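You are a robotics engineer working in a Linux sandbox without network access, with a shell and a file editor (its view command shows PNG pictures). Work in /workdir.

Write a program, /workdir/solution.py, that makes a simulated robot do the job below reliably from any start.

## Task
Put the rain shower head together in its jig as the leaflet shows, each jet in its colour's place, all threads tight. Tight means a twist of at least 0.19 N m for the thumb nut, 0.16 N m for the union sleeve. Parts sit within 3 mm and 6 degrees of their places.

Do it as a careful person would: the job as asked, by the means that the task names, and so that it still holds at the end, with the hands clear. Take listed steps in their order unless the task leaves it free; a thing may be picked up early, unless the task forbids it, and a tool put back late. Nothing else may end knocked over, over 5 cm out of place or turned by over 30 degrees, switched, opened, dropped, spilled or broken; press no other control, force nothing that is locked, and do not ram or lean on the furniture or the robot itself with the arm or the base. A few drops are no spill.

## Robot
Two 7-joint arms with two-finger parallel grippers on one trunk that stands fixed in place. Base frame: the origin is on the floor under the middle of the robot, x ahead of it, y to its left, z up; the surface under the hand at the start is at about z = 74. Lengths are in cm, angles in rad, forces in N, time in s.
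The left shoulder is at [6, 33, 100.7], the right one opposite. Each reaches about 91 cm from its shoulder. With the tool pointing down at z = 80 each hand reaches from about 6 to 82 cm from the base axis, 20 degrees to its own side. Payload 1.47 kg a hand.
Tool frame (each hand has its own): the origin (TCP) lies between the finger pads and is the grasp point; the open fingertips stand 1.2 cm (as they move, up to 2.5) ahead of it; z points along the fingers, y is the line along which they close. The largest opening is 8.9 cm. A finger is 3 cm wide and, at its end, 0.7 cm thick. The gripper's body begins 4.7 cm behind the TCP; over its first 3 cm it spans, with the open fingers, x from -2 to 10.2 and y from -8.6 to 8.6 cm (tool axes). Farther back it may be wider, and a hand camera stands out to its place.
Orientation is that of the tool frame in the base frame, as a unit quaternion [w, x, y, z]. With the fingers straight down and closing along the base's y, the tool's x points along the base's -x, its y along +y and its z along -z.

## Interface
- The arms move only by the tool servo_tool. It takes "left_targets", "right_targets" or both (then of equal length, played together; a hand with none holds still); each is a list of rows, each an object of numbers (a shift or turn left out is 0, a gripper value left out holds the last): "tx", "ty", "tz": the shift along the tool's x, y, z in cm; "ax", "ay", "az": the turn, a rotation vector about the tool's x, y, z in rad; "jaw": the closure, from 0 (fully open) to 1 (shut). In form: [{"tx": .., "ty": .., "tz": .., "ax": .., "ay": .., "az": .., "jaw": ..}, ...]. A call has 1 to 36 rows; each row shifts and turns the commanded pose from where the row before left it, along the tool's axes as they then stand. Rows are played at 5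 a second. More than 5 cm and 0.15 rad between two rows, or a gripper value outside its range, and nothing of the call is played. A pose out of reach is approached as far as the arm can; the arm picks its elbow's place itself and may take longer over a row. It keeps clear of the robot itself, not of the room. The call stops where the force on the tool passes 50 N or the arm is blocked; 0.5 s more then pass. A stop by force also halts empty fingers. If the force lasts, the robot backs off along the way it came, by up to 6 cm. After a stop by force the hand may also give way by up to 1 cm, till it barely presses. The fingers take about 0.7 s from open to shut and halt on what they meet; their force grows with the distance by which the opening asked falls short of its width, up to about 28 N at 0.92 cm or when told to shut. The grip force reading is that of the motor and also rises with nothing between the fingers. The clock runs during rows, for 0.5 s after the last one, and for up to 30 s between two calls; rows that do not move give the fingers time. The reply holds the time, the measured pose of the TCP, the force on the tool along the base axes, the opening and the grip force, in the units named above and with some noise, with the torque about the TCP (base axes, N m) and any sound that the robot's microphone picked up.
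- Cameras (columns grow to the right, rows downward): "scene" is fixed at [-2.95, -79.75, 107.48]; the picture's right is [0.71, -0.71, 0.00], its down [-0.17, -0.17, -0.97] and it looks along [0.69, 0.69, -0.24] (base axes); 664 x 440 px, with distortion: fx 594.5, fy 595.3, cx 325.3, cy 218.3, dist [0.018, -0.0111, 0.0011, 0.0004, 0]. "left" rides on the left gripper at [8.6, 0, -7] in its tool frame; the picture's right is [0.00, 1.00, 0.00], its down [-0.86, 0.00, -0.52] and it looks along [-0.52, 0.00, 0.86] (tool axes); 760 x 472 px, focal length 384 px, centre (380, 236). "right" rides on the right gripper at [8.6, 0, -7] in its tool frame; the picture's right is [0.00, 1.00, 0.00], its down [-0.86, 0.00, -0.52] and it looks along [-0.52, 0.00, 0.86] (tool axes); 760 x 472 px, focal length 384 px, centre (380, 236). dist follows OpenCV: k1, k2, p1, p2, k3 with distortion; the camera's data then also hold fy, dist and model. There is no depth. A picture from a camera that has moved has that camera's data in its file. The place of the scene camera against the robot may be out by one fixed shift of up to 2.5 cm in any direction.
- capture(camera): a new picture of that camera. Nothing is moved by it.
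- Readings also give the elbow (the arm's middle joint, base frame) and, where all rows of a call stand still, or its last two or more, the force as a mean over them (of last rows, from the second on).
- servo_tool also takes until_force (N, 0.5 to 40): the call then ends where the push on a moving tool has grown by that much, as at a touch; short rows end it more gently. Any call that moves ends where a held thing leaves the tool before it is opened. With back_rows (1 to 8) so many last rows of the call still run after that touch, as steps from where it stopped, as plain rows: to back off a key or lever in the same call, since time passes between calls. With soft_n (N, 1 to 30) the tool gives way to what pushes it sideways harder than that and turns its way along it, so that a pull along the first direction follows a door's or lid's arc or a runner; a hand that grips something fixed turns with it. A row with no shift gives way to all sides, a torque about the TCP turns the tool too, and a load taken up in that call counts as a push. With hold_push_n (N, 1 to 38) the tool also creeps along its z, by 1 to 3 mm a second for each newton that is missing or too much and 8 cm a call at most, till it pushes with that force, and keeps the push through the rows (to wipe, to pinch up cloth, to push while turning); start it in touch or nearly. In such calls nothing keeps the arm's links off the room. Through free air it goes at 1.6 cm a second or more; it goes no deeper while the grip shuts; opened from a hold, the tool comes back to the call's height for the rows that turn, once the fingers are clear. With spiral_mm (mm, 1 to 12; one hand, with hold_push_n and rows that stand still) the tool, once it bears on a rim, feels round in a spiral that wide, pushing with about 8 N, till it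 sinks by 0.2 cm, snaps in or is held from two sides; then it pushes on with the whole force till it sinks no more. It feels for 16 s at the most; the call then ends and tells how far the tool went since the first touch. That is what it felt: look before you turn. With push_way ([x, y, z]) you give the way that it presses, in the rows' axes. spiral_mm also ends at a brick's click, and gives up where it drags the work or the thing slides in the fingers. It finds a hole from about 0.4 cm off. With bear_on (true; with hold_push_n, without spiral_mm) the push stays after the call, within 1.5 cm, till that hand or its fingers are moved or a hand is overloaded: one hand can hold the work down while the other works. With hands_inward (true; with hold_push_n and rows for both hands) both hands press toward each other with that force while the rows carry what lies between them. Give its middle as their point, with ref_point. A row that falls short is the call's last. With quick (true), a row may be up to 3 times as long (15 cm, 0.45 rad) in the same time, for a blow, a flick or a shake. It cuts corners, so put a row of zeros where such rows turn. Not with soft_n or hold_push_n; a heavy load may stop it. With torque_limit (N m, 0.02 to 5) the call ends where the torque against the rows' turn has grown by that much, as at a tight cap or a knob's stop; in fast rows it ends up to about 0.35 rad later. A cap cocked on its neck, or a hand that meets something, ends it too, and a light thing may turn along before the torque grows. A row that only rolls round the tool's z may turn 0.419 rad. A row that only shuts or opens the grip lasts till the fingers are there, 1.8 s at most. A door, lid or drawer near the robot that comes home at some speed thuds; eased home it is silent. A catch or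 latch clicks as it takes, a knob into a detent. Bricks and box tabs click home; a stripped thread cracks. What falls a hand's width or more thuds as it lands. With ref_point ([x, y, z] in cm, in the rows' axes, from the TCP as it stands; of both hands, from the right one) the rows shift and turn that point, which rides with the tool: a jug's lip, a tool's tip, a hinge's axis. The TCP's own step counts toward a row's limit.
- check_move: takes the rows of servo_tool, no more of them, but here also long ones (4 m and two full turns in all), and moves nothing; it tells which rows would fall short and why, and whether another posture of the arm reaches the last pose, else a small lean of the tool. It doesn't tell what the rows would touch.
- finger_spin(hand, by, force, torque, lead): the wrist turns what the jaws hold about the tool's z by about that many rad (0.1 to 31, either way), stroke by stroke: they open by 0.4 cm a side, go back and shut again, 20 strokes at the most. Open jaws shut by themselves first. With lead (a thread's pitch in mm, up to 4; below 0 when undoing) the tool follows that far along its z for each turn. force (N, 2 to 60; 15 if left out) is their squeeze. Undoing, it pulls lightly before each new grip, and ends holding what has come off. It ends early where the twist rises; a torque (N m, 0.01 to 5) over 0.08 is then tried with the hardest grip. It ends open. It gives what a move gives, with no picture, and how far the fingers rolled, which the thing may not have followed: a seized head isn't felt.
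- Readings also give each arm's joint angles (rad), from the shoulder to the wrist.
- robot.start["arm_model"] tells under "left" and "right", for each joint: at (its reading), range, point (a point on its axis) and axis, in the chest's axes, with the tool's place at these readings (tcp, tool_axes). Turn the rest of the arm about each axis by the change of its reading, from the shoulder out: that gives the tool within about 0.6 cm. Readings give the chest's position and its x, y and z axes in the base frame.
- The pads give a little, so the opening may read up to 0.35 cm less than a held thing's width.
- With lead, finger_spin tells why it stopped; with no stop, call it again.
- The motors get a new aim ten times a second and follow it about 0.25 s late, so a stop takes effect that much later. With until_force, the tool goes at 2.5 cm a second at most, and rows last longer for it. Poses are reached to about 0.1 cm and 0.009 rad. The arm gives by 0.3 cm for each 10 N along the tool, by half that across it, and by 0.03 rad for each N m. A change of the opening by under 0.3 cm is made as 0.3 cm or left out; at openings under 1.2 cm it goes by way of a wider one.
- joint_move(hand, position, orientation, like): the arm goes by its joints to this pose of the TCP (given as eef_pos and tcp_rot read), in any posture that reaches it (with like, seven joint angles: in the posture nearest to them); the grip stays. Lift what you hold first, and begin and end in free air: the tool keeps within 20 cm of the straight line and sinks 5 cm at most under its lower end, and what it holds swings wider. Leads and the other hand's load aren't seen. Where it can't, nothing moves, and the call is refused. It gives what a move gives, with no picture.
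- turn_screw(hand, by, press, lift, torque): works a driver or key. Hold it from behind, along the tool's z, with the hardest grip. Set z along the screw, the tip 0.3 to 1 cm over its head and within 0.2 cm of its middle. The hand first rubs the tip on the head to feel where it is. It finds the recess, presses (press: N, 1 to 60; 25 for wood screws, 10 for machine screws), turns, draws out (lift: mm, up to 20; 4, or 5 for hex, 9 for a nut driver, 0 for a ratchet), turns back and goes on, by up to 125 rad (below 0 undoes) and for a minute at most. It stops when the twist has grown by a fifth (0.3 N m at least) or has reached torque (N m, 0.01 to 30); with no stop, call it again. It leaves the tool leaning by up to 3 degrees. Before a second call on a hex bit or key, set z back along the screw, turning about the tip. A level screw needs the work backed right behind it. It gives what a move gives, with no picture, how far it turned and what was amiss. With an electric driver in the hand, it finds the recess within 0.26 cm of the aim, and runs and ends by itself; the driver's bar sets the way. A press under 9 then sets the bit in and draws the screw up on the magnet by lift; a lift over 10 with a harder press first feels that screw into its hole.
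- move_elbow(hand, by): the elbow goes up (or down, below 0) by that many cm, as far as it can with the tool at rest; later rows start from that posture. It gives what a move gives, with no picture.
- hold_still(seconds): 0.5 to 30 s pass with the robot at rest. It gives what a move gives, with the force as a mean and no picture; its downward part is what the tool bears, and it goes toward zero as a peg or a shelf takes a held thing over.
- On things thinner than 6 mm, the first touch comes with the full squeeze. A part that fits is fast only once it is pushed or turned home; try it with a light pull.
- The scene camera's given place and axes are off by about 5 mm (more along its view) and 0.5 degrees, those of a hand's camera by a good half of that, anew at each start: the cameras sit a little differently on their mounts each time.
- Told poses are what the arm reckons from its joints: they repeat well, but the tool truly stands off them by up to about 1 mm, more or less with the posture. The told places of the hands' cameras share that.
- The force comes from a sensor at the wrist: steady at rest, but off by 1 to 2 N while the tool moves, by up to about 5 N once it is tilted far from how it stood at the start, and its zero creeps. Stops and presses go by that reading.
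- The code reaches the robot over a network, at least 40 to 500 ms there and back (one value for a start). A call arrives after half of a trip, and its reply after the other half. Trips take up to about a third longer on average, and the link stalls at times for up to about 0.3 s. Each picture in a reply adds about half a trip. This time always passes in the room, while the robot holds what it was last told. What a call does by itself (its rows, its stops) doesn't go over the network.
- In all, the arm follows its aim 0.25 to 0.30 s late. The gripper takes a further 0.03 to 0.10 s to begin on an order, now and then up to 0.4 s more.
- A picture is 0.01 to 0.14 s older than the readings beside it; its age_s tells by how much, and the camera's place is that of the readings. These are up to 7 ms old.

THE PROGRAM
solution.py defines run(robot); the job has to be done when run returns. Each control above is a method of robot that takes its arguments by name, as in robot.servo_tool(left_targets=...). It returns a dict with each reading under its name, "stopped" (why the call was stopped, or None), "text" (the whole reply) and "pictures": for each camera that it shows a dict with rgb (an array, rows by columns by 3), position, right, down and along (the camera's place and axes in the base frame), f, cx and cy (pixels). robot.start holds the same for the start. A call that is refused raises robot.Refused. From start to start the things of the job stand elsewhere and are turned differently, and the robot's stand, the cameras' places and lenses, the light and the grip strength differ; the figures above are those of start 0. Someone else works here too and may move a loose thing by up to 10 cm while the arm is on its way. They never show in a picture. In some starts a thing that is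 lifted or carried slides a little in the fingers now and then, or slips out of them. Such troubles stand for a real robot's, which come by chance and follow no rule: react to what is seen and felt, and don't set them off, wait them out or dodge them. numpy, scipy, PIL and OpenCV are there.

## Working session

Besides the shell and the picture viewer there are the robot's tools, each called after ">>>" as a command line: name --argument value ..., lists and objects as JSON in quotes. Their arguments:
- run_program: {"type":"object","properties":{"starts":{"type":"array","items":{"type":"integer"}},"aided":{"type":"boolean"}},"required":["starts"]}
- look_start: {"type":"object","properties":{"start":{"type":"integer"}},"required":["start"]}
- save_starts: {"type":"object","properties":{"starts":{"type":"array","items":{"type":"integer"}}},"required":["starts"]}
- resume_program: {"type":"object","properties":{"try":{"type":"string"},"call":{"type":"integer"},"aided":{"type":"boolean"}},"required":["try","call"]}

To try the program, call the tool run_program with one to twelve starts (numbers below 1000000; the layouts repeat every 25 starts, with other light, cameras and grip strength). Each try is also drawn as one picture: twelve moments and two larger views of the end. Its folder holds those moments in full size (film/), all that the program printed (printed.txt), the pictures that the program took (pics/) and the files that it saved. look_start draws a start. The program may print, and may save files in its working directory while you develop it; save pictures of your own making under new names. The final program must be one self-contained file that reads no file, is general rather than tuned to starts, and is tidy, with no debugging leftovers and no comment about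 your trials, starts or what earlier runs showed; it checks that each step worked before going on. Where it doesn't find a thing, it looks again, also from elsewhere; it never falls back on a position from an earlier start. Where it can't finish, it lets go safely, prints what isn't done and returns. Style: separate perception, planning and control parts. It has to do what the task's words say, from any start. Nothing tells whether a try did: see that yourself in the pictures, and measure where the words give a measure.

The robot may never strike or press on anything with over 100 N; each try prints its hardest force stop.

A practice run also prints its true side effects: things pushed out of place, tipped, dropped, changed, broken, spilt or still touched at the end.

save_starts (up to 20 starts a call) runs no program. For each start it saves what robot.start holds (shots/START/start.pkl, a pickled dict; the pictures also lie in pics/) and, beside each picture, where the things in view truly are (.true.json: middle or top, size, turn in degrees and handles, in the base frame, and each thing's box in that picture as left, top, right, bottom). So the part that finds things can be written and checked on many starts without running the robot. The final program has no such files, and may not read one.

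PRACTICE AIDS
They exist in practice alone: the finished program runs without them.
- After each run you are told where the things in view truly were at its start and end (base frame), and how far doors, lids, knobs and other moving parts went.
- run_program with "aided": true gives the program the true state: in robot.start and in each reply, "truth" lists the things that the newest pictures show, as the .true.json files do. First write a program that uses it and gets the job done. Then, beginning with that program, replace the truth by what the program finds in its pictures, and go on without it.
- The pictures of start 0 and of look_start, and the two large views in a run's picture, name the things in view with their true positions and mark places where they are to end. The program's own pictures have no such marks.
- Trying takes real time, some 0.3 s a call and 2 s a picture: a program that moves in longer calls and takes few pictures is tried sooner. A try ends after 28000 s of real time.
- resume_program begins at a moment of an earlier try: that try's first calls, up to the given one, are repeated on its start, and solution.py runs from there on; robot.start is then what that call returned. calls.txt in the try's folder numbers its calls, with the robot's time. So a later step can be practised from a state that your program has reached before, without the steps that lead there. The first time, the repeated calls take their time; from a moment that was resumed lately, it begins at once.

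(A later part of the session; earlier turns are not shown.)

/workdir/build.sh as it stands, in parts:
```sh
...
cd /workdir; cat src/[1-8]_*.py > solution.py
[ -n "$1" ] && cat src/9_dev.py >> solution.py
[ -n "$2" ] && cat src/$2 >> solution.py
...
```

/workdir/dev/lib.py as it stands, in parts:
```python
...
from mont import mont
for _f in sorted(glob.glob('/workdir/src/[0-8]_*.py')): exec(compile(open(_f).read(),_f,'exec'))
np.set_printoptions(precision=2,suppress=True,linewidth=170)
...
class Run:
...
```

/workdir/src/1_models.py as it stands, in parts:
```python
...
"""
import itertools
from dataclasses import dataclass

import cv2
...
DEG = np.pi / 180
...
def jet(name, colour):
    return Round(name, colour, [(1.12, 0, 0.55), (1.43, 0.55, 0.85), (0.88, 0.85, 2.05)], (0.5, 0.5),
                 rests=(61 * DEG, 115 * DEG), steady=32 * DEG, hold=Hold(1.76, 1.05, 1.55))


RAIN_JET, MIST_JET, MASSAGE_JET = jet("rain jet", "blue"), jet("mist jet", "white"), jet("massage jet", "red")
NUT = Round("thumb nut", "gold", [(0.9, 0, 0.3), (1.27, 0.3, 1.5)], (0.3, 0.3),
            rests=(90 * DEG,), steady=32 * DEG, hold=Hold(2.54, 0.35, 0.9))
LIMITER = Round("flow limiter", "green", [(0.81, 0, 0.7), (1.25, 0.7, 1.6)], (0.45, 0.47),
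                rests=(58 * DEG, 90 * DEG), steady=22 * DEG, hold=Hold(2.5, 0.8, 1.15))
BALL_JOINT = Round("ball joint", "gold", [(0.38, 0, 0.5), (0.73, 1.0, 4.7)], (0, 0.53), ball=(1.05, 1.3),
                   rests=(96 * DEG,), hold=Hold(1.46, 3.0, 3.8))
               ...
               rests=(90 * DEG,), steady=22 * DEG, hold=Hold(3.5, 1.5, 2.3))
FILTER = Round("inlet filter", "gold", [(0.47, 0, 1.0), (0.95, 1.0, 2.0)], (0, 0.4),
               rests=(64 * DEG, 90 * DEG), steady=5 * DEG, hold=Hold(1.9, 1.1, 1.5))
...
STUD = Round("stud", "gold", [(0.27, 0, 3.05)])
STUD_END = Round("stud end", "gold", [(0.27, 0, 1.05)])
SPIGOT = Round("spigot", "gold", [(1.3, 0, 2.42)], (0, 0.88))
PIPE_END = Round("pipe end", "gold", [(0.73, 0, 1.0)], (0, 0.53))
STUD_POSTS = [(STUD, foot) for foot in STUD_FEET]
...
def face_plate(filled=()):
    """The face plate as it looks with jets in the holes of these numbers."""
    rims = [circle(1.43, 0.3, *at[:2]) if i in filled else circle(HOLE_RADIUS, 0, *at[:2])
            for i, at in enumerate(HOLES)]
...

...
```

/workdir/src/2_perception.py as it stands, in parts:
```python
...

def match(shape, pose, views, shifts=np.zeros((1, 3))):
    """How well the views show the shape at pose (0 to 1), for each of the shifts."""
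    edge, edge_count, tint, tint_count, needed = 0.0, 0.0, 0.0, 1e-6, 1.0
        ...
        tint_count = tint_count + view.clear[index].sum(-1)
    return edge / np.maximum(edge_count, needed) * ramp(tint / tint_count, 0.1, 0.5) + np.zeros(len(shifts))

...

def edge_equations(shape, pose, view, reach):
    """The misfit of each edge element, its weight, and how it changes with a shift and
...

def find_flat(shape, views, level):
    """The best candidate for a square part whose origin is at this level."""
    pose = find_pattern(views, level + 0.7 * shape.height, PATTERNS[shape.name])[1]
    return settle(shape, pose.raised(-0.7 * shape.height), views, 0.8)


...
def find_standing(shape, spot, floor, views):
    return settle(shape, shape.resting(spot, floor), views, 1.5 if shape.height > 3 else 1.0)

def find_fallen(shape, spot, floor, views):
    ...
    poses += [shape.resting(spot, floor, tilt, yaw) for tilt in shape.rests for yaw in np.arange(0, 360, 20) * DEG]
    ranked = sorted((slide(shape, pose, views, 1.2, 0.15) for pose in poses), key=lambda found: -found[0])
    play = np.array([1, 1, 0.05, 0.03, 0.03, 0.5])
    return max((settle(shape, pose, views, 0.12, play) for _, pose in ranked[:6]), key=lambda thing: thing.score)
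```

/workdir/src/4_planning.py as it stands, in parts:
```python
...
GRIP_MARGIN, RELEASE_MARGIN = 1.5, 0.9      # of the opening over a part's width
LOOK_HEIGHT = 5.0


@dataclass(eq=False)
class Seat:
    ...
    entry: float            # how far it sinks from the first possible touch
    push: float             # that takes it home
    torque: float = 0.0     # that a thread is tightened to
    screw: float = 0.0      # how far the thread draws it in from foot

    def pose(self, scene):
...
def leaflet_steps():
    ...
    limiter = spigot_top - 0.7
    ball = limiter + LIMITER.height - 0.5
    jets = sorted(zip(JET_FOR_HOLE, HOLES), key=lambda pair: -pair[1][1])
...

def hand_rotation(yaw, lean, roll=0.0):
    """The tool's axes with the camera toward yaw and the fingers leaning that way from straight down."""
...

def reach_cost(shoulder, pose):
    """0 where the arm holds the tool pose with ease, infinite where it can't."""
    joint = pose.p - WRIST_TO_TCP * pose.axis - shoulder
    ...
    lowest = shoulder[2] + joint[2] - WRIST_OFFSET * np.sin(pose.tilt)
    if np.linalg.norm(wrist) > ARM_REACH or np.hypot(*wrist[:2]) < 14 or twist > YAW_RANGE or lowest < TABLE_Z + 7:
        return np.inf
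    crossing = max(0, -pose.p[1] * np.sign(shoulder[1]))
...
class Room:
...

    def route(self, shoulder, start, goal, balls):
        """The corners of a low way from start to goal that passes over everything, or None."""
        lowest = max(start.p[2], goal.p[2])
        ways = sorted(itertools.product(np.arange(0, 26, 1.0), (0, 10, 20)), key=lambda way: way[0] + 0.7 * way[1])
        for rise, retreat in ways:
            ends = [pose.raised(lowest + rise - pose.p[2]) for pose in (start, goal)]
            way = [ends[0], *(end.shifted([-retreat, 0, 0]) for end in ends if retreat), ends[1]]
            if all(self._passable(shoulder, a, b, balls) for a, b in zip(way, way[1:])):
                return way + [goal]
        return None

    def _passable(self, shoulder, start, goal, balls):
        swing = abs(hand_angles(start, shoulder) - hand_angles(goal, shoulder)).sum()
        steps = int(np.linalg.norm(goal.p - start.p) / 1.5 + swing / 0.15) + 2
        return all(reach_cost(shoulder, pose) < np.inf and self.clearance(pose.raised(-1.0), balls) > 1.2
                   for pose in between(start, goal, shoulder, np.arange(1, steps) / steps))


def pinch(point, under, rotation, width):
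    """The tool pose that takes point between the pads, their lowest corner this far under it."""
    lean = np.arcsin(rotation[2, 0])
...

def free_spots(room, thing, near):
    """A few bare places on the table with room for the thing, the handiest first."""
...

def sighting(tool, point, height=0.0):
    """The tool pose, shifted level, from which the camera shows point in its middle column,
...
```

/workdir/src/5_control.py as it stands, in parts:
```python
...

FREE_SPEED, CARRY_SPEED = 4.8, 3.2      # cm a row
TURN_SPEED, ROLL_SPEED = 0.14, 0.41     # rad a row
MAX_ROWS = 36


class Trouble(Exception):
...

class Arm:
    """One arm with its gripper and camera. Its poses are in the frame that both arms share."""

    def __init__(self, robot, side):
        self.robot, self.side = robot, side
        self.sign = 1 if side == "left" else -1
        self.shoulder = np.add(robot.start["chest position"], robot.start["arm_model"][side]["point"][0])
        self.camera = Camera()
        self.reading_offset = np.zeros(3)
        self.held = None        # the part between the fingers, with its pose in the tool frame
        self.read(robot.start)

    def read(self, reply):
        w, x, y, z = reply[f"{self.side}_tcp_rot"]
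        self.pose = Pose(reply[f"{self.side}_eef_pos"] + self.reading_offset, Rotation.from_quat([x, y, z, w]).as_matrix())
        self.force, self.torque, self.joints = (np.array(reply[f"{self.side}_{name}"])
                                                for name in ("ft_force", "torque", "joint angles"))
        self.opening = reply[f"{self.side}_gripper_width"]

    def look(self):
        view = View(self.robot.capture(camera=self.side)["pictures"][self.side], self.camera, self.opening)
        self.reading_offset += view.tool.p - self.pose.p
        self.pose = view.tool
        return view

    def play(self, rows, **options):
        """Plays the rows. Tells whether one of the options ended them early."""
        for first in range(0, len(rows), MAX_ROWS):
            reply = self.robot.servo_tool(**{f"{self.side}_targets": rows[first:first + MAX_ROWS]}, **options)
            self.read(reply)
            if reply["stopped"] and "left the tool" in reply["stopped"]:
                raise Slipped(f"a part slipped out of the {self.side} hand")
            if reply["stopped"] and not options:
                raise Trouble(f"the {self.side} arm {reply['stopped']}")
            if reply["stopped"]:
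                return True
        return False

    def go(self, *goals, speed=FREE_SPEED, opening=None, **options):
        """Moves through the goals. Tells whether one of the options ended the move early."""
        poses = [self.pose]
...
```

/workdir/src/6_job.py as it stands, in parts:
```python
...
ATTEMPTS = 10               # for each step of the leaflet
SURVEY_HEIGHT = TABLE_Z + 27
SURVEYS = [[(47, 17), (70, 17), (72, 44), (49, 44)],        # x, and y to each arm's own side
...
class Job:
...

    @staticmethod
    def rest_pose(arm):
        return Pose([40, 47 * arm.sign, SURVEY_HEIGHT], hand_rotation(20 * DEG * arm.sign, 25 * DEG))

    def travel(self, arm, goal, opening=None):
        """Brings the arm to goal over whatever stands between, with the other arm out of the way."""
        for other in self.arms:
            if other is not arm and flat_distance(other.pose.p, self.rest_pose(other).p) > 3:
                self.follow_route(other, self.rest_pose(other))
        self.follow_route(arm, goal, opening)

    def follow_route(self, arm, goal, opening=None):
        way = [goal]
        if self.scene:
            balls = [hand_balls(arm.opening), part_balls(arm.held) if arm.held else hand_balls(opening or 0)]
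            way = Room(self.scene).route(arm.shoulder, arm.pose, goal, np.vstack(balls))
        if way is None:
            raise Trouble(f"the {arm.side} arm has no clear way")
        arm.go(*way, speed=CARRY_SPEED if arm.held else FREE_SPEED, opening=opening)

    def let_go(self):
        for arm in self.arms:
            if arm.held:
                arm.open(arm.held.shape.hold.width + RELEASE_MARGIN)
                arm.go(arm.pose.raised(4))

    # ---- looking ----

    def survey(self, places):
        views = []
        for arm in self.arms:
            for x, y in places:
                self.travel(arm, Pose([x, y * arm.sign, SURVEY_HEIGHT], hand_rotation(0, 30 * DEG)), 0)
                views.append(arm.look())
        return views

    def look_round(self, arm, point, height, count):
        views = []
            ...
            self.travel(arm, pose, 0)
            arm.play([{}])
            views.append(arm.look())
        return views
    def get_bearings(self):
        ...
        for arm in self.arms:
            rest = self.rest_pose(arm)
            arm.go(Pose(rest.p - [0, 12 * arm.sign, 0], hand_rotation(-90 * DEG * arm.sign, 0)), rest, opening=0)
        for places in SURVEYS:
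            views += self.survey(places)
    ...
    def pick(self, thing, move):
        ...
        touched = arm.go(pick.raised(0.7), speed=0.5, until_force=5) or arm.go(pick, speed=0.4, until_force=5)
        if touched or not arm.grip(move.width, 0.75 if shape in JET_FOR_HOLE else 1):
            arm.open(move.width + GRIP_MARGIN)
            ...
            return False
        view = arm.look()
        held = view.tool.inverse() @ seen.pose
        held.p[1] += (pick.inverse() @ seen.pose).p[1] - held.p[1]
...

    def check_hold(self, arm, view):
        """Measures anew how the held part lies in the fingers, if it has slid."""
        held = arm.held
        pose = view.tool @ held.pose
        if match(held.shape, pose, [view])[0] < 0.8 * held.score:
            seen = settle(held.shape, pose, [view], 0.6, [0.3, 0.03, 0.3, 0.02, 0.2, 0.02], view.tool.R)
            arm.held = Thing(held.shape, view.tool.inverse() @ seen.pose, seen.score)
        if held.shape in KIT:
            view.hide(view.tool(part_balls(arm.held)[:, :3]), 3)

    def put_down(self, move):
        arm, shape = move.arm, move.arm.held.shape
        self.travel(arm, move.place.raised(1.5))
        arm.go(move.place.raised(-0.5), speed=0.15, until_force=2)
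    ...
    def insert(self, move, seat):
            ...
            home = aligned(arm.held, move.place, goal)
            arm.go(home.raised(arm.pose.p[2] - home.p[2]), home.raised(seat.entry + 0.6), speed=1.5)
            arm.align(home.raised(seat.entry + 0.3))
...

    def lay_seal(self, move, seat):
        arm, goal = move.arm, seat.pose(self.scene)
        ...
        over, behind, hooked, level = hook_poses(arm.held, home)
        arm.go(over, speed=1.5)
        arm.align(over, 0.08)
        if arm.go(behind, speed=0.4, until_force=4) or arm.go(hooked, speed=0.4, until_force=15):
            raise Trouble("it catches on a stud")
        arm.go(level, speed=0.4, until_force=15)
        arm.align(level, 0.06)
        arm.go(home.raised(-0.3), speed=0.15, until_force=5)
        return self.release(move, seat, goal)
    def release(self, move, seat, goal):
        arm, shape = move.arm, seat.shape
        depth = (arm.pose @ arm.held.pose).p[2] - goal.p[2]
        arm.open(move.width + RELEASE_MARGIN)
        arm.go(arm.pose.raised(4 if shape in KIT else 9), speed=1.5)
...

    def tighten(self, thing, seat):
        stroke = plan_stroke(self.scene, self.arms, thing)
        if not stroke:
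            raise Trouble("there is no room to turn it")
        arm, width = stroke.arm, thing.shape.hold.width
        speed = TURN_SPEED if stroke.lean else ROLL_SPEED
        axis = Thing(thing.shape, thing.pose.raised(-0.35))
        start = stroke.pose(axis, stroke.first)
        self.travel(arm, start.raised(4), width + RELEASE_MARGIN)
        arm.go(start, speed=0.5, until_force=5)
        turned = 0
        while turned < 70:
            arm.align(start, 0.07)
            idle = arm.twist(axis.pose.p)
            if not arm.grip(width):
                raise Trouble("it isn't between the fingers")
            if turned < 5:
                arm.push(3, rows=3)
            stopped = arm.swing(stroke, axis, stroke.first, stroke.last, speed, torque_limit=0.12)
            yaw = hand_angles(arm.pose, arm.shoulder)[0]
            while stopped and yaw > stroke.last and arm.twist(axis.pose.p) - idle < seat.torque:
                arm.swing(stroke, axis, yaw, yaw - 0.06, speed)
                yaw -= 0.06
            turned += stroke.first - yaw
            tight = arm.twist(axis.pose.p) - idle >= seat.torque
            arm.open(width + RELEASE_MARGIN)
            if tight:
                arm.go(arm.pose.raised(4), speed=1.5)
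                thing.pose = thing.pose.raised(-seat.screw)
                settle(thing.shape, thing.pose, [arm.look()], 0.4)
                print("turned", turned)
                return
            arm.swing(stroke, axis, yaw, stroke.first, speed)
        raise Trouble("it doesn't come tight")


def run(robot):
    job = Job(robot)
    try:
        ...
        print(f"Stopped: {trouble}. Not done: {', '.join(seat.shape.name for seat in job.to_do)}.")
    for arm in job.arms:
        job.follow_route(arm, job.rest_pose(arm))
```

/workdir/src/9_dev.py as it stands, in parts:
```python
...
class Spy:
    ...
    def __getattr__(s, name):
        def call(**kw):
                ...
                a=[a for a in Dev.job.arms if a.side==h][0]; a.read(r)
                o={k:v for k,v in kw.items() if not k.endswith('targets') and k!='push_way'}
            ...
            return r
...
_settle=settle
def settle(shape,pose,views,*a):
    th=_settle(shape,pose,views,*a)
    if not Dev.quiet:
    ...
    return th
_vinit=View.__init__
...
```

View /tmp/c.png

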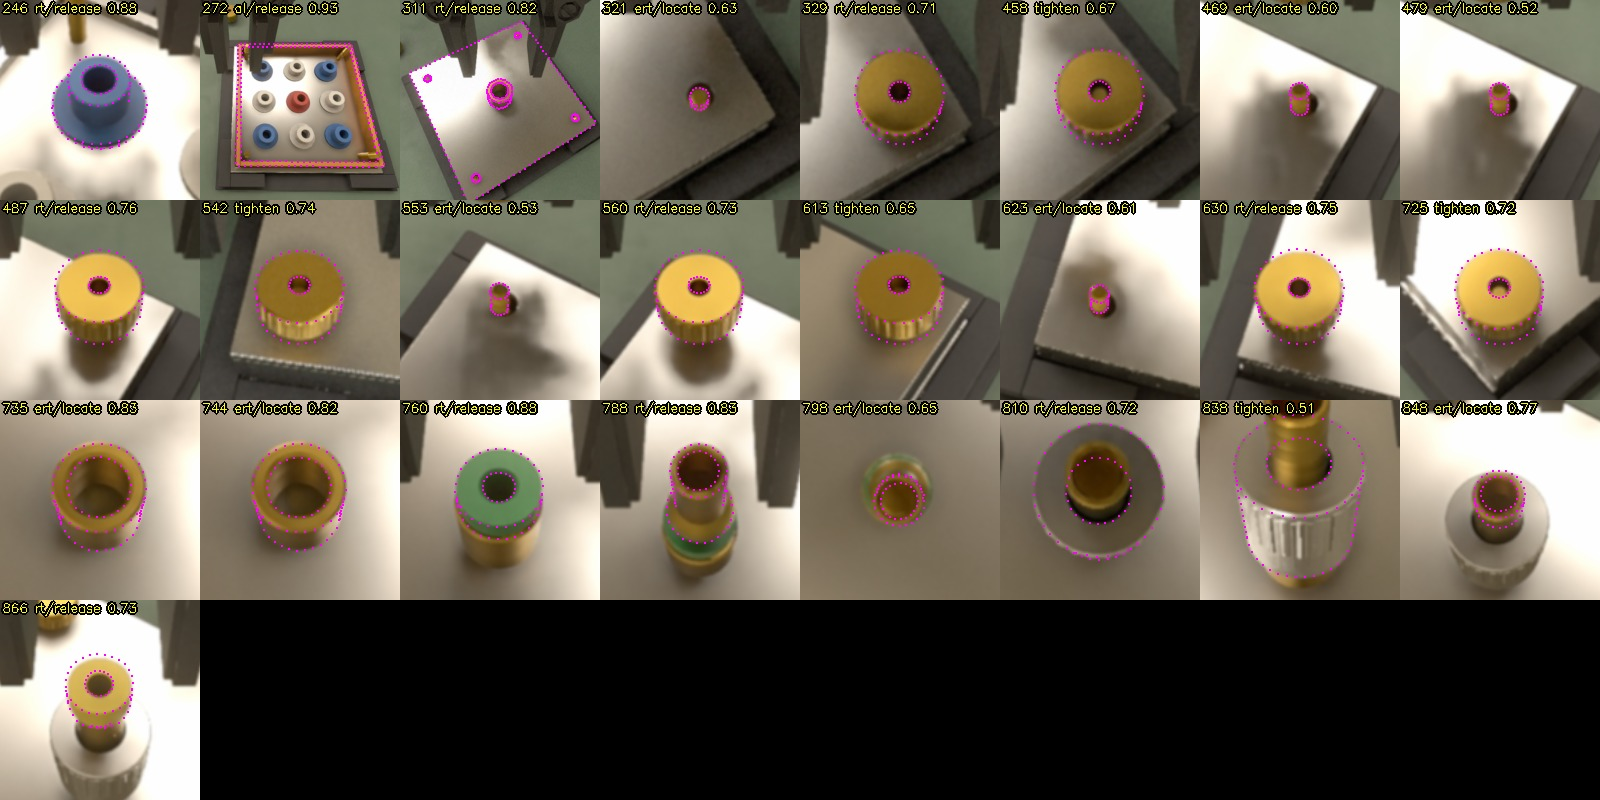

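```bash
cd /workdir && cp -r src src_v1 && python3 - <<'E'
import re
def sub(f,a,b,n=1):
    s=open(f).read(); assert s.count(a)>=1,(f,a); open(f,'w').write(s.replace(a,b) if n==0 else s.replace(a,b,n))
f='src/1_models.py'
sub(f,'[(1.12, 0, 0.55), (1.43, 0.55, 0.85), (0.88, 0.85, 2.05)], (0.5, 0.5)','[(1.12, 0, 0.6), (1.45, 0.6, 0.85), (0.88, 0.85, 2.05)], (0.48, 0.48)')
sub(f,'circle(1.43, 0.3','circle(1.45, 0.3')
sub(f,'[(0.9, 0, 0.3), (1.27, 0.3, 1.5)]','[(0.9, 0, 0.4), (1.24, 0.4, 1.5)]')
sub(f,'Hold(2.54, 0.35, 0.9)','Hold(2.54, 0.28, 0.95)')
sub(f,'[(0.38, 0, 0.5), (0.73, 1.0, 4.7)], (0, 0.53), ball=(1.05, 1.3)','[(0.38, 0, 0.5), (0.74, 1.0, 4.7)], (0, 0.57), ball=(1.06, 1.35)')
sub(f,'[(0.47, 0, 1.0), (0.95, 1.0, 2.0)], (0, 0.4)','[(0.47, 0, 1.03), (0.92, 1.03, 2.0)], (0, 0.38)')
sub(f,'[(0.27, 0, 1.05)])','[(0.28, 0, 1.0)])')
sub(f,'[(1.3, 0, 2.42)], (0, 0.88)','[(1.31, 0, 2.43)], (0, 0.89)')
sub(f,'[(0.73, 0, 1.0)], (0, 0.53)','[(0.73, 0, 1.0)], (0, 0.56)')
sub(f,'1.38','1.34',0)

f='src/2_perception.py'
sub(f,'''def match(shape, pose, views, shifts=np.zeros((1, 3))):
    """How well the views show the shape at pose (0 to 1), for each of the shifts."""''','''def match(shape, pose, views, shifts=np.zeros((1, 3))):
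    """How well the views show the shape at pose (0 to 1), for each of the shifts."""''')
sub(f,'''def find_flat(shape''','''def find_held(held, view):
    """The held part as the view shows it in the tool frame. Between the pads it can
    only have slid along them, and turned about the line along which they close."""
    shape, pose, axes = held.shape, view.tool @ held.pose, view.tool.R
    ticks = np.arange(-0.9, 0.95, 0.1)
    x, z = (grid.ravel() for grid in np.meshgrid(ticks, ticks))
    shifts = xyz(x, 0, z) @ axes.T
    guesses = []
    for angle in np.arange(-32, 33, 4) * DEG:
        turned = pose.turned(angle * axes[:, 1], view.tool([0, 0, 2.0]))
        scores = match(shape, turned, [view], shifts) * (1 - 0.2 * np.hypot(x, z) - 0.4 * abs(angle))
        guesses.append((scores.max(), turned.shifted(shifts[scores.argmax()])))
    pose = max(guesses, key=lambda guess: guess[0])[1]
    pose = fit(shape, pose, [view], [0.1, 0.05, 0.1, 0.01, 0.06, 0.01], axes)
    return Thing(shape, view.tool.inverse() @ pose, float(match(shape, pose, [view])[0]))


def find_flat(shape''')
sub(f,'''ramp(tint / tint_count, 0.1, 0.5) + np.zeros(len(shifts))''','''np.maximum(ramp(tint / tint_count, 0.1, 0.5), 0.25)''')

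f='src/4_planning.py'
sub(f,'''    push: float             # that takes it home
    torque: float = 0.0     # that a thread is tightened to
    screw: float = 0.0      # how far the thread draws it in from foot
''','''    torque: float = 0.0     # from which its thread is tight
    screw: float = 0.0      # how far that thread draws it in from foot
''')
s=open(f).read()
a=s.index('    ball = limiter + LIMITER.height'); b=s.index('def hand_rotation')
s=s[:a]+'''    ball = limiter + LIMITER.height - 0.55
    pipe_top, sleeve = ball + BALL_JOINT.height, spigot_top - 0.35
    jets = sorted(zip(JET_FOR_HOLE, HOLES), key=lambda pair: -pair[1][1])
    studs = sorted(STUD_FEET, key=lambda foot: -foot[1])
    return ([Seat(shape, hole - 0.55 * UP, 0.55) for shape, hole in jets]
            + [Seat(SEAL, 0 * UP, STUD.height), Seat(COVER, RIM_HEIGHT * UP, STUD.height - RIM_HEIGHT)]
            + [Seat(NUT, foot + (STUD.height - 0.55) * UP, 0.55, 0.19, 0.55) for foot in studs]
            + [Seat(LIMITER, limiter * UP, 0.7), Seat(BALL_JOINT, ball * UP, 0.55),
               Seat(SLEEVE, sleeve * UP, pipe_top - sleeve, 0.16, 0.45), Seat(FILTER, (pipe_top - 1.03) * UP, 1.03)])


'''+s[b:]
a=s.index('    def route(self'); b=s.index('def pinch(')
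s=s[:a]+'''    def route(self, shoulder, start, goal, balls):
        """The corners of a low way from start to goal that passes over everything, or None."""
        ends = [pose.raised(max(0, TRAVEL_LEVEL - (pose(balls[:, :3])[:, 2] - balls[:, 3]).min())) for pose in (start, goal)]
        lowest = min(end.p[2] for end in ends)
        ways = sorted(itertools.product(np.arange(0, 26, 1.0), (0, 10, 20)), key=lambda way: way[0] + 0.7 * way[1])
        for rise, retreat in ways:
            tops = [end.raised(max(0, lowest + rise - end.p[2])) for end in ends]
            way = [tops[0], *(top.shifted([-retreat, 0, 0]) for top in tops if retreat), tops[1]]
            if all(self._passable(shoulder, a, b, balls) for a, b in zip(way, way[1:])):
                return way + [goal]
        return None

    def _passable(self, shoulder, start, goal, balls):
        swing = abs(hand_angles(start, shoulder) - hand_angles(goal, shoulder)).sum()
        steps = int(np.linalg.norm(goal.p - start.p) / 1.5 + swing / 0.15) + 2
        return all(reach_cost(shoulder, pose, 1.0) < np.inf and self.clearance(pose.raised(-1.0), balls) > 1.2
                   for pose in between(start, goal, shoulder, np.linspace(0, 1, steps)))


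'''+s[b:]
open(f,'w').write(s)
sub(f,'LOOK_HEIGHT = 5.0\n','LOOK_HEIGHT = 5.0\nTRAVEL_LEVEL = TABLE_Z + BALL_JOINT.height + 0.4   # nothing loose on the table is as high\n')
sub(f,'''def reach_cost(shoulder, pose):
    """0 where the arm holds the tool pose with ease, infinite where it can't."""''','''def reach_cost(shoulder, pose, strain=0.0):
    """0 where the arm holds the tool pose with ease, infinite where it can't. A strain of 1 uses up the reserves."""''')
sub(f,'''    if np.linalg.norm(wrist) > ARM_REACH or np.hypot(*wrist[:2]) < 14 or twist > YAW_RANGE or lowest < TABLE_Z + 7:
''','''    if (np.linalg.norm(wrist) > ARM_REACH + 0.7 * strain or np.hypot(*wrist[:2]) < 14 - 4 * strain
            or twist > YAW_RANGE + 15 * DEG * strain or lowest < TABLE_Z + 7):
''')
s=open(f).read()
a=s.index('def free_spots'); b=s.index('def sighting')
s=s[:a]+'''def free_spots(room, shape, near):
    """A few bare places on the table with room for the shape, the handiest first."""
    scene = room.scene
    size = shape.height / 2 + 2.5 if shape in KIT else 1.42 * shape.half + 0.5
    cells = xyz(MAP_X, MAP_Y, TABLE_Z)[::5, ::5][scene.inland[::5, ::5] > size + 3]
    gap = np.minimum(plan_distance(cells, room.blocks).min(1), scene.leaflet_distance(cells) - 3) - size
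    cost = np.linalg.norm(cells[:, :2] - near[:2], axis=1) - 4 * np.minimum(gap, 4)
    chosen = []
    for cell in cells[gap > 0][np.argsort(cost[gap > 0])]:
        if len(chosen) < 6 and all(flat_distance(cell, other) > 9 for other in chosen):
            chosen.append(cell)
    return chosen


def put_down_options(room, arm, held, width, spots, tilts):
    """Yields cost and tool pose for each way to leave the held part at one of the spots."""
    shape, balls = held.shape, hand_balls(width + GRIP_MARGIN)
    for (rank, spot), tilt, yaw in itertools.product(enumerate(spots), tilts, YAWS[8:17:2]):
        depth = shape.depth(tilt) if shape in KIT else shape.middle[2]
        place = set_down(held, spot + depth * UP, yaw, tilt)
        yield room.cost(arm.shoulder, place, balls) + 4 * tilt + 0.4 * rank, place


def resting_tilts(shape):
    """The tilts at which a part may be let go: those from which it falls on its foot, and lying."""
    return [0.0, *np.arange(4 * DEG, shape.steady, 4 * DEG), min(shape.rests)] if shape in KIT else [0.0]


def plan_put_down(scene, arm):
    """The best move that leaves the held part on the table, or None."""
    room, shape = Room(scene), arm.held.shape
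    spots = free_spots(room, shape, arm.pose.p + [-10, 12 * arm.sign, 0])
    return cheapest(Move(cost, arm, arm.pose, place, arm.opening)
                    for cost, place in put_down_options(room, arm, arm.held, arm.opening, spots, resting_tilts(shape)))


def plan_regrip(scene, arms, thing, seat):
    """The best move that leaves the thing on the table in a handier place or attitude, or None."""
    room = Room(scene, [thing])
    handy = np.array([min(scene.plate.p[0] - 10, 55), seat.pose(scene).p[1] + 0.3 * thing.middle[1], TABLE_Z])
    spots = free_spots(room, thing.shape, handy)
    tilts = [0.0] if thing.upright else resting_tilts(thing.shape)
    picks = cheapest_picks(room, arms, thing, np.array([-28, -15, 0, 15, 30, 42, 54]) * DEG)
    return cheapest(Move(cost + more + abs(np.pi - pick.tilt), arm, pick, place, width)
                    for cost, arm, pick, width, held in picks
                    for more, place in put_down_options(room, arm, held, width, spots, tilts))


@dataclass
class Stroke:
    """How an arm turns a threaded part: from the first yaw, clockwise, to the last."""
    merit: float
    arm: object
    lean: float
    first: float
    last: float

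    def pose(self, thing, yaw):
        """The tool pose at this yaw; it sinks a little along the stroke, as the thread does."""
        hold = thing.shape.hold
        point = thing.pose.p + (hold.pinch + 0.2 * ramp(yaw, self.last, self.first + 0.01)) * UP
        return pinch(point, hold.pinch - hold.lowest, hand_rotation(yaw, self.lean), hold.width)

    def arc(self, thing, start, end):
        """Tool poses, a row apart, from one yaw to another."""
        count = int(abs(end - start) / (TURN_SPEED if self.lean else ROLL_SPEED)) + 2
        return [self.pose(thing, yaw) for yaw in np.linspace(start, end, count)]


def plan_stroke(scene, arms, thing):
    """The stroke that turns the thing fast and with ease, or None."""
    room = Room(scene, [other for other in scene.built if other.shape in KIT and flat_distance(other.middle, thing.middle) < 1])
    balls, strokes = hand_balls(thing.shape.hold.width + RELEASE_MARGIN), []
    for arm, lean in itertools.product(arms, np.array([0, 12, 20, 28, 36, 44]) * DEG):
        yaws = bearing(thing.pose.p - arm.shoulder) + np.arange(140, -141, -10) * DEG * (0.5 if lean else 1)
        poses = [Stroke(0, arm, lean, yaw, yaw).pose(thing, yaw) for yaw in yaws]
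        usable = [reach_cost(arm.shoulder, pose.shifted(1.5 * unit(pose.p - arm.shoulder))) < np.inf
                  and room.clearance(pose, balls) > 0.5 for pose in poses]
        for ok, run in itertools.groupby(zip(usable, yaws), key=lambda pair: pair[0]):
            run = [yaw for _, yaw in run]
            sweep = run[0] - run[-1]
            if ok and sweep > 25 * DEG:
                pace = sweep / (5 + sweep * (3 if lean else 1))
                ease = 1 - 0.7 * lean - flat_distance(arm.shoulder, thing.pose.p) / 400
                strokes.append(Stroke(pace * ease, arm, lean, run[0], run[-1]))
    return max(strokes, key=lambda stroke: stroke.merit, default=None)


'''+s[b:]
open(f,'w').write(s)
E
grep -n "only rolls" -r /workdir/runs/*/printed.txt | head -3; grep -h "finger_spin\|Refused" runs/01[0-3]*/printed.txt | head -5
```

```text
(no output)
```

```bash
cd /workdir && cat > dev/ed.py <<'E'
def sub(f,a,b,n=1):
    s=open(f).read(); assert s.count(a)>=1,(f,a); open(f,'w').write(s.replace(a,b) if n==0 else s.replace(a,b,n))
def span(f,a,b,new):
    s=open(f).read(); i=s.index(a); j=s.index(b,i+1) if b else len(s); open(f,'w').write(s[:i]+new+s[j:])
M,P,S,PL,C,J,D=('/workdir/src/'+n for n in('1_models.py','2_perception.py','3_scene.py','4_planning.py','5_control.py','6_job.py','9_dev.py'))
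E
python3 - <<'E'
exec(open('/workdir/dev/ed.py').read())
span(P,'def match(','def edge_equations','''def match(shape, pose, views, shifts=np.zeros((1, 3)), by_colour=False):
    """How well the views show the shape at pose (0 to 1), for each of the shifts. Glare and
    shade change a part's colour, so that counts in full only where parts are to be told apart."""
    edge, edge_count, tint, tint_count = np.zeros((4, len(shifts)))
    needed = 1.0
    for view in views:
        points, _, normals = view.outline(shape, pose)
        index = view.at(view.project(points + shifts[:, None]))
        doubled = np.column_stack([normals[:, 0] ** 2 - normals[:, 1] ** 2, 2 * normals[:, 0] * normals[:, 1]])
        edge += ((view.grain[index] * doubled).sum(-1) * view.clear[index]).sum(-1)
        edge_count += view.clear[index].sum(-1)
        needed = max(needed, min(0.6 * len(points), 60))
        skin = pose(shape.skin(pose.inverse()(view.pose.p)))
        index = view.at(view.project(skin + shifts[:, None]))
        tint += (view.colour(shape.colour, index) * view.clear[index]).sum(-1)
        tint_count += view.clear[index].sum(-1)
    colour = ramp(tint / np.maximum(tint_count, 1), 0.1, 0.5)
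    return edge / np.maximum(edge_count, needed) * (colour if by_colour else 0.8 + 0.2 * colour)


def slide(shape, pose, views, reach, step, by_colour=False):
    """The best match, and its pose, among level shifts of up to reach."""
    ticks = np.arange(-reach, reach + step / 2, step)
    shifts = xyz(*np.meshgrid(ticks, ticks), 0).reshape(-1, 3)
    scores = match(shape, pose, views, shifts, by_colour)
    return float(scores.max()), pose.shifted(shifts[scores.argmax()])


''')
span(P,'def settle(','def find_held','''def settle(shape, pose, views, reach, play=LEVEL_PLAY, axes=np.eye(3), by_colour=False):
    """The shape as the views show it within reach of pose."""
    pose = fit(shape, slide(shape, pose, views, reach, max(0.04, reach / 10), by_colour)[1], views, play, axes)
    return Thing(shape, pose, float(match(shape, pose, views, by_colour=by_colour)[0]))


''')
sub(P,'views, 0.8)\n','views, 0.8, by_colour=True)\n')
sub(P,'1.5 if shape.height > 3 else 1.0)','1.5 if shape.height > 3 else 1.0, by_colour=True)')
sub(P,'views, 1.2, 0.15) for','views, 1.2, 0.15, True) for')
sub(P,'''    return max((settle(shape, pose, views, 0.12, play) for _, pose in ranked[:6]), key=lambda thing: thing.score)''','''    return max((settle(shape, pose, views, 0.12, play, by_colour=True) for _, pose in ranked[:6]),
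               key=lambda thing: thing.score)''')
sub(PL,'LOOK_HEIGHT = 5.0\n','LOOK_HEIGHT = 5.0\nFREE_SPEED, CARRY_SPEED = 4.8, 3.2          # cm a row\nTURN_SPEED, ROLL_SPEED = 0.14, 0.41         # rad a row\n')
span(C,'FREE_SPEED,','MAX_ROWS','')
sub(C,'MAX_ROWS = 36\n','MAX_ROWS = 36\nEASY_POSTURE = [0.0, 0.3, 0.0, 1.7, 0.0, 1.0, 0.0]\n')
span(C,'class Arm:',None,'''class Arm:
    """One arm with its gripper and camera. Its poses are in the frame that both arms share."""

    def __init__(self, robot, side):
        self.robot, self.side = robot, side
        self.sign = 1 if side == "left" else -1
        self.shoulder = np.add(robot.start["chest position"], robot.start["arm_model"][side]["point"][0])
        self.rest = Pose([50, 52 * self.sign, TABLE_Z + 16], hand_rotation(20 * DEG * self.sign, 5 * DEG))
        self.camera = Camera()
        self.reading_offset = np.zeros(3)
        self.held = None        # the part between the fingers, with its pose in the tool frame
        self.read(robot.start)
        self.aim = self.pose    # where the rows played so far should have brought the tool

    def read(self, reply):
        w, x, y, z = reply[f"{self.side}_tcp_rot"]
        self.pose = Pose(reply[f"{self.side}_eef_pos"] + self.reading_offset, Rotation.from_quat([x, y, z, w]).as_matrix())
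        self.force, self.torque, self.joints = (np.array(reply[f"{self.side}_{name}"])
                                                for name in ("ft_force", "torque", "joint angles"))
        self.opening = reply[f"{self.side}_gripper_width"]

    def play(self, steps, opening=None, **options):
        """Plays the steps, each a tool pose or an opening of the fingers; opening is taken on
        the way. Tells whether one of the options ended them early."""
        rows = []
        for step in steps:
            if isinstance(step, Pose):
                rows.append(row(self.aim, step))
                self.aim = step
            else:
                rows.append(jaw(step))
        if opening is not None:
            rows[len(rows) // 2].update(jaw(opening))
        stopped = None
        while rows and not stopped:
            reply = self.robot.servo_tool(**{f"{self.side}_targets": rows[:MAX_ROWS]}, **options)
            self.read(reply)
            rows, stopped = rows[MAX_ROWS:], reply["stopped"]
        if stopped or "out of reach" in reply["text"]:
            self.aim = self.pose
        if stopped and "left the tool" in stopped:
            raise Slipped(f"it slipped out of the {self.side} hand")
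        if stopped and not options:
            raise Trouble(f"the {self.side} arm {stopped}")
        return bool(stopped)

    def go(self, *goals, speed=FREE_SPEED, **options):
        """Moves through the goals. Tells whether one of the options ended the move early."""
        poses = [self.aim]
        for goal in goals:
            swing = np.linalg.norm(hand_angles(goal, self.shoulder) - hand_angles(poses[-1], self.shoulder))
            length = max(np.linalg.norm(goal.p - poses[-1].p) / speed, swing / TURN_SPEED)
            if length > 0.02 or goal is goals[-1]:
                poses += between(poses[-1], goal, self.shoulder, eased(length))
        ended_early = self.play(poses[1:], **options)
        if not ended_early and np.linalg.norm(self.pose.p - goals[-1].p) > 1.5:
            self.aim = self.pose
            raise Trouble(f"the {self.side} arm fell short of its aim")
        return ended_early

    def trim(self):
        """In free air: takes in part of what the tool stands off its aim. The rest is chance."""
        self.aim = between(self.aim, self.pose, self.shoulder, [0.6])[0]

    def align(self, goal):
        """Moves to goal, in free air, as exactly as the arm can."""
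        for _ in range(4):
            self.go(goal, speed=1.5)
            self.trim()
            if flat_distance(self.pose.p, goal.p) < 0.07 and abs(self.pose.p[2] - goal.p[2]) < 0.12:
                break

    def look(self, wait=True):
        """Takes a picture, by default once the arm has come to rest in free air."""
        if wait:
            self.play([self.aim])
            self.trim()
        view = View(self.robot.capture(camera=self.side)["pictures"][self.side], self.camera, self.opening)
        shift = view.tool.p - self.pose.p
        self.reading_offset += shift
        self.pose, self.aim = view.tool, self.aim.shifted(shift)
        return view

    def unwind(self):
        """At its rest: takes an easy posture again if joints have drifted toward their ends."""
        if abs(self.joints[::2]).max() > 1.6:
            x, y, z, w = Rotation.from_matrix(self.rest.R).as_quat()
            self.read(self.robot.joint_move(hand=self.side, position=self.rest.raised(6).p.tolist(),
                                            orientation=[float(v) for v in (w, x, y, z)], like=EASY_POSTURE))
            self.aim = self.pose

    def push(self, force, **options):
        """Bears down with this force."""
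        self.play([self.aim] * 5, hold_push_n=force, push_way=(-self.pose.R[2]).tolist(), **options)
        self.aim = self.pose

    def grip(self, width, squeeze=None):
        """Shuts the fingers on something this wide, by squeeze more than that or else with
        full force. Tells whether they met it."""
        self.play([width + 0.45, width - squeeze if squeeze else 0])
        return self.grips(width)

    def grips(self, width):
        return max(0.15, width - 0.5) < self.opening < width + 0.35

    def open(self, opening):
        self.held = None
        self.play([opening])
        self.aim = self.pose

    def twist(self, axis_point):
        """The torque on the tool about the upright line through axis_point."""
        return self.torque[2] + np.cross(self.pose.p - axis_point, self.force)[2] / 100
''')
span(J,'    @staticmethod\n    def rest_pose','    def follow_route','''    def travel(self, arm, goal, opening=None):
        """Brings the arm to goal over whatever stands between, with the other arm out of the way."""
        for other in self.arms:
            if other is not arm and flat_distance(other.pose.p, other.rest.p) > 3:
                self.retire(other)
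        if not arm.held and abs(arm.joints[:5:2]).max() > 2.1:
            self.retire(arm)
        self.follow_route(arm, goal, opening)

    def retire(self, arm):
        self.follow_route(arm, arm.rest)
        arm.unwind()

''')
span(J,'    def let_go','    # ---- looking','''    def let_go(self):
        """Empties both hands, onto the table if there is a way, and brings them to rest."""
        for arm in self.arms:
            with suppress(Trouble, self.robot.Refused):
                move = plan_put_down(self.scene, arm) if arm.held else None
                if move:
                    self.put_down(move)
            with suppress(Trouble, self.robot.Refused):
                arm.open(arm.opening + RELEASE_MARGIN)
                self.follow_route(arm, arm.rest)
            with suppress(self.robot.Refused):
                arm.unwind()

''')
sub(M,'import itertools\n','import itertools\nfrom contextlib import suppress\n')
sub(J,'                views.append(arm.look())\n        return views\n\n    def look_round','                views.append(arm.look(wait=False))\n        return views\n\n    def look_round')
sub(J,'            arm.play([{}])\n','',0)
sub(J,'        arm.play([{}])\n','',0)
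sub(J,'''            rest = self.rest_pose(arm)
            arm.go(Pose(rest.p - [0, 12 * arm.sign, 0], hand_rotation(-90 * DEG * arm.sign, 0)), rest, opening=0)
''','''            camera_inward = Pose([46, 36 * arm.sign, TABLE_Z + 20], hand_rotation(-90 * DEG * arm.sign, 0))
            arm.go(camera_inward, arm.rest, opening=0)
''')
sub(J,'0.75 if shape in JET_FOR_HOLE else 1)','0.75 if shape in JET_FOR_HOLE else None)')
sub(J,'''        view = arm.look()
        held = view.tool.inverse() @ seen.pose''','''        view = arm.look(wait=False)
        held = view.tool.inverse() @ seen.pose''')
span(J,'    def check_hold','    def put_down','''    def check_hold(self, arm, view):
        """Measures anew how the held part lies in the fingers, if it has slid."""
        held = arm.held
        unmoved = settle(held.shape, view.tool @ held.pose, [view], 0, [0.04] * 3 + [0.02] * 3)
        slid = find_held(held, view)
        if slid.score > unmoved.score + 0.12:
            arm.held = slid
        else:
            arm.held = Thing(held.shape, view.tool.inverse() @ unmoved.pose, unmoved.score)
        if held.shape in KIT:
            view.hide(view.tool(part_balls(arm.held)[:, :3]), 3)

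''')
span(J,'            arm.go(home.raised(arm.pose.p[2] - home.p[2])','    def lay_seal','''            arm.go(home.raised(arm.pose.p[2] - home.p[2]), home.raised(seat.entry + 0.7), speed=1.5)
            arm.align(home.raised(seat.entry + 0.35))
            arm.go(home.raised(seat.entry + 0.2), home.raised(-0.4), speed=0.15, until_force=3)
            if arm.pose.p[2] - home.p[2] > 0.25:
                arm.push(4, soft_n=1)
            if arm.pose.p[2] - home.p[2] > 0.25 and attempt:
                arm.push(8, spiral_mm=3)
            if arm.pose.p[2] - home.p[2] < 0.25:
                break
        else:
            raise Trouble("it doesn't go in")
        arm.push(4 if seat.torque else 8, soft_n=1.5)
        return self.release(move, seat, goal)

''')
sub(J,'''        arm.go(over, speed=1.5)
        arm.align(over, 0.08)
''','''        arm.align(over)
''')
sub(J,'''        arm.go(level, speed=0.4, until_force=15)
        arm.align(level, 0.06)
''','''        arm.go(level, speed=0.3, until_force=15)
''')
sub(J,'''        depth = (arm.pose @ arm.held.pose).p[2] - goal.p[2]
''','')
span(J,'    def tighten','def run(robot)','''    def tighten(self, thing, seat):
        """Runs the thread down in a light grip, stroke by stroke, and pulls it tight."""
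        sunk = seat.pose(self.scene).p[2] - seat.screw - thing.pose.p[2]
        home = Thing(thing.shape, thing.pose.raised(sunk))
        stroke = plan_stroke(self.scene, self.arms, home)
        if not stroke:
            raise Trouble("there is no room to turn it")
        arm, width = stroke.arm, thing.shape.hold.width
        self.travel(arm, stroke.pose(home, stroke.first).raised(4.5), width + RELEASE_MARGIN)
        home.pose = settle(thing.shape, thing.pose, [arm.look()], 0.5).pose.raised(sunk)
        if arm.go(stroke.pose(home, stroke.first), speed=0.5, until_force=5):
            raise Trouble("the fingers don't get round it")
        turned = 0
        while turned < MOST_TURNING:
            stopped = arm.play([width - 0.6] + stroke.arc(home, stroke.first, stroke.last), torque_limit=0.1)
            yaw = hand_angles(arm.pose, arm.shoulder)[0]
            turned += max(stroke.first - yaw, 0.5)
            if stopped and self.wrench(arm, home, seat.torque + 0.05) > seat.torque + 0.02:
                arm.go(arm.aim.raised(4), speed=1.5)
                thing.pose = settle(thing.shape, home.pose, [arm.look()], 0.4).pose
                print("turned", turned)
                return
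            arm.play([width + RELEASE_MARGIN] + stroke.arc(home, yaw, stroke.first))
        raise Trouble("it doesn't come tight")

    @staticmethod
    def wrench(arm, thing, torque):
        """Turns the thing on in a hard grip, little by little, up to this torque. Returns the most that it bore."""
        axis, borne = thing.pose.p, []
        arm.play([0])
        while len(borne) < 7 and arm.grips(thing.shape.hold.width) and max(borne, default=0) < torque:
            arm.play([arm.aim.turned(-0.025 * UP, axis)])
            borne.append(arm.twist(axis))
        arm.open(thing.shape.hold.width + RELEASE_MARGIN)
        return max(borne, default=0) - arm.twist(axis)


''')
sub(J,'SURVEY_HEIGHT = ','MOST_TURNING = 60           # rad; no thread is longer\nSURVEY_HEIGHT = ')
sub(J,'''    for arm in job.arms:
        job.follow_route(arm, job.rest_pose(arm))
''','''    job.let_go()
''')
sub(D,'''def settle(shape,pose,views,*a):
    th=_settle(shape,pose,views,*a)''','''def settle(shape,pose,views,*a,**k):
    th=_settle(shape,pose,views,*a,**k)''')
sub(D,'''_vinit=View''','''_fh=find_held
def find_held(held,view):
    th=_fh(held,view); _note('slid',Thing(th.shape,view.tool@th.pose,th.score),[view],view.tool@held.pose); return th
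_vinit=View''')
sub(D,"a.joints[[0,2,4,6]].round(1)","a.joints.round(1)")
sub(D,"if not k.endswith('targets') and k!='push_way'","if not k.endswith('targets') and k not in('push_way','like','orientation')")
E
cat > src/x2.py <<'E'
def _jr(s):
    for arm in s.arms:
        arm.go(Pose([46, 36 * arm.sign, TABLE_Z + 20], hand_rotation(-90 * DEG * arm.sign, 0)), arm.rest, opening=0)
        for rows,o in (([{'az':0.41,'tz':0.02}]*2,{}),([{'az':-0.41,'tz':-0.02}]*2,dict(quick=True,torque_limit=0.1)),([{'jaw':0.7},{'az':0.41},{'az':-0.41}],dict(torque_limit=0.1))):
            try: print(s.robot.servo_tool(**{arm.side+'_targets':rows},**o)['stopped'])
            except s.robot.Refused as e: print('REFUSED',e)
        x, y, z, w = Rotation.from_matrix(arm.rest.R).as_quat()
        for like in ([2.6,-0.4,-2.9,1.7,0,1,0],EASY_POSTURE):
            try: print(s.robot.joint_move(hand=arm.side, position=arm.rest.raised(6).p.tolist(),orientation=[float(v) for v in (w, x, y, z)], like=like)['text'][:300])
            except s.robot.Refused as e: print('REFUSED',e)
        arm.aim=arm.pose
        try: arm.go(Pose([85,arm.sign*60,95],arm.rest.R))
        except Trouble as e: print(e)
        arm.go(arm.rest)
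Job.run=_jr
E
./build.sh dev x2.py
```

```text
1669 solution.py
```

>>> run_program --starts '[100]' --aided true

```text
start 100: the program ran to its end; ended at 57 s after 21 calls; force stops 0; side effects: none; picture: runs/016_start100/film.png
truly, at the start (base frame, cm): rain jet middle [47.2, 32.6, 75.0], turned -116.0 degrees; mist jet middle [47.0, 2.6, 75.0], turned 56.0 degrees; rain jet middle [52.9, -0.2, 75.0], turned -140.0 degrees; mist jet middle [52.8, 6.8, 75.0], turned 92.0 degrees; massage jet middle [46.2, 20.0, 75.0], turned 33.0 degrees; mist jet middle [52.0, 18.3, 75.0], turned -176.0 degrees; rain jet middle [56.9, 29.4, 75.0], turned -160.0 degrees; mist jet middle [60.8, 42.0, 75.0], turned -113.0 degrees; rain jet middle [53.3, 23.7, 75.0], turned 150.0 degrees; seal frame middle [67.2, -24.9, 74.8], turned -94.0 degrees; back cover middle [69.6, 21.3, 75.9], turned 93.0 degrees; flow limiter middle [49.1, -43.5, 74.8], turned -130.0 degrees; ball joint middle [79.3, -22.9, 76.3], turned -105.0 degrees; inlet filter middle [57.2, -54.3, 75.0], turned -144.0 degrees; thumb nut middle [45.3, -36.3, 74.8], turned -9.0 degrees; thumb nut middle [48.5, -30.9, 74.8], turned -112.0 degrees
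truly, at the end (base frame, cm): rain jet middle [47.2, 32.6, 75.0], turned -116.0 degrees; mist jet middle [47.0, 2.6, 75.0], turned 56.0 degrees; rain jet middle [52.9, -0.2, 75.0], turned -140.0 degrees; mist jet middle [52.8, 6.8, 75.0], turned 92.0 degrees; massage jet middle [46.2, 20.0, 75.0], turned 33.0 degrees; mist jet middle [52.0, 18.3, 75.0], turned -176.0 degrees; rain jet middle [56.9, 29.4, 75.0], turned -160.0 degrees; mist jet middle [60.8, 42.0, 75.0], turned -113.0 degrees; rain jet middle [53.3, 23.7, 75.0], turned 150.0 degrees; seal frame middle [67.2, -24.9, 74.8], turned -94.0 degrees; back cover middle [69.6, 21.3, 75.9], turned 93.0 degrees; flow limiter middle [49.1, -43.5, 74.8], turned -130.0 degrees; ball joint middle [79.3, -22.9, 76.3], turned -105.0 degrees; inlet filter middle [57.2, -54.3, 75.0], turned -144.0 degrees; thumb nut middle [45.3, -36.3, 74.8], turned -9.0 degrees; thumb nut middle [48.5, -30.9, 74.8], turned -112.0 degrees
left 19 real 40
```

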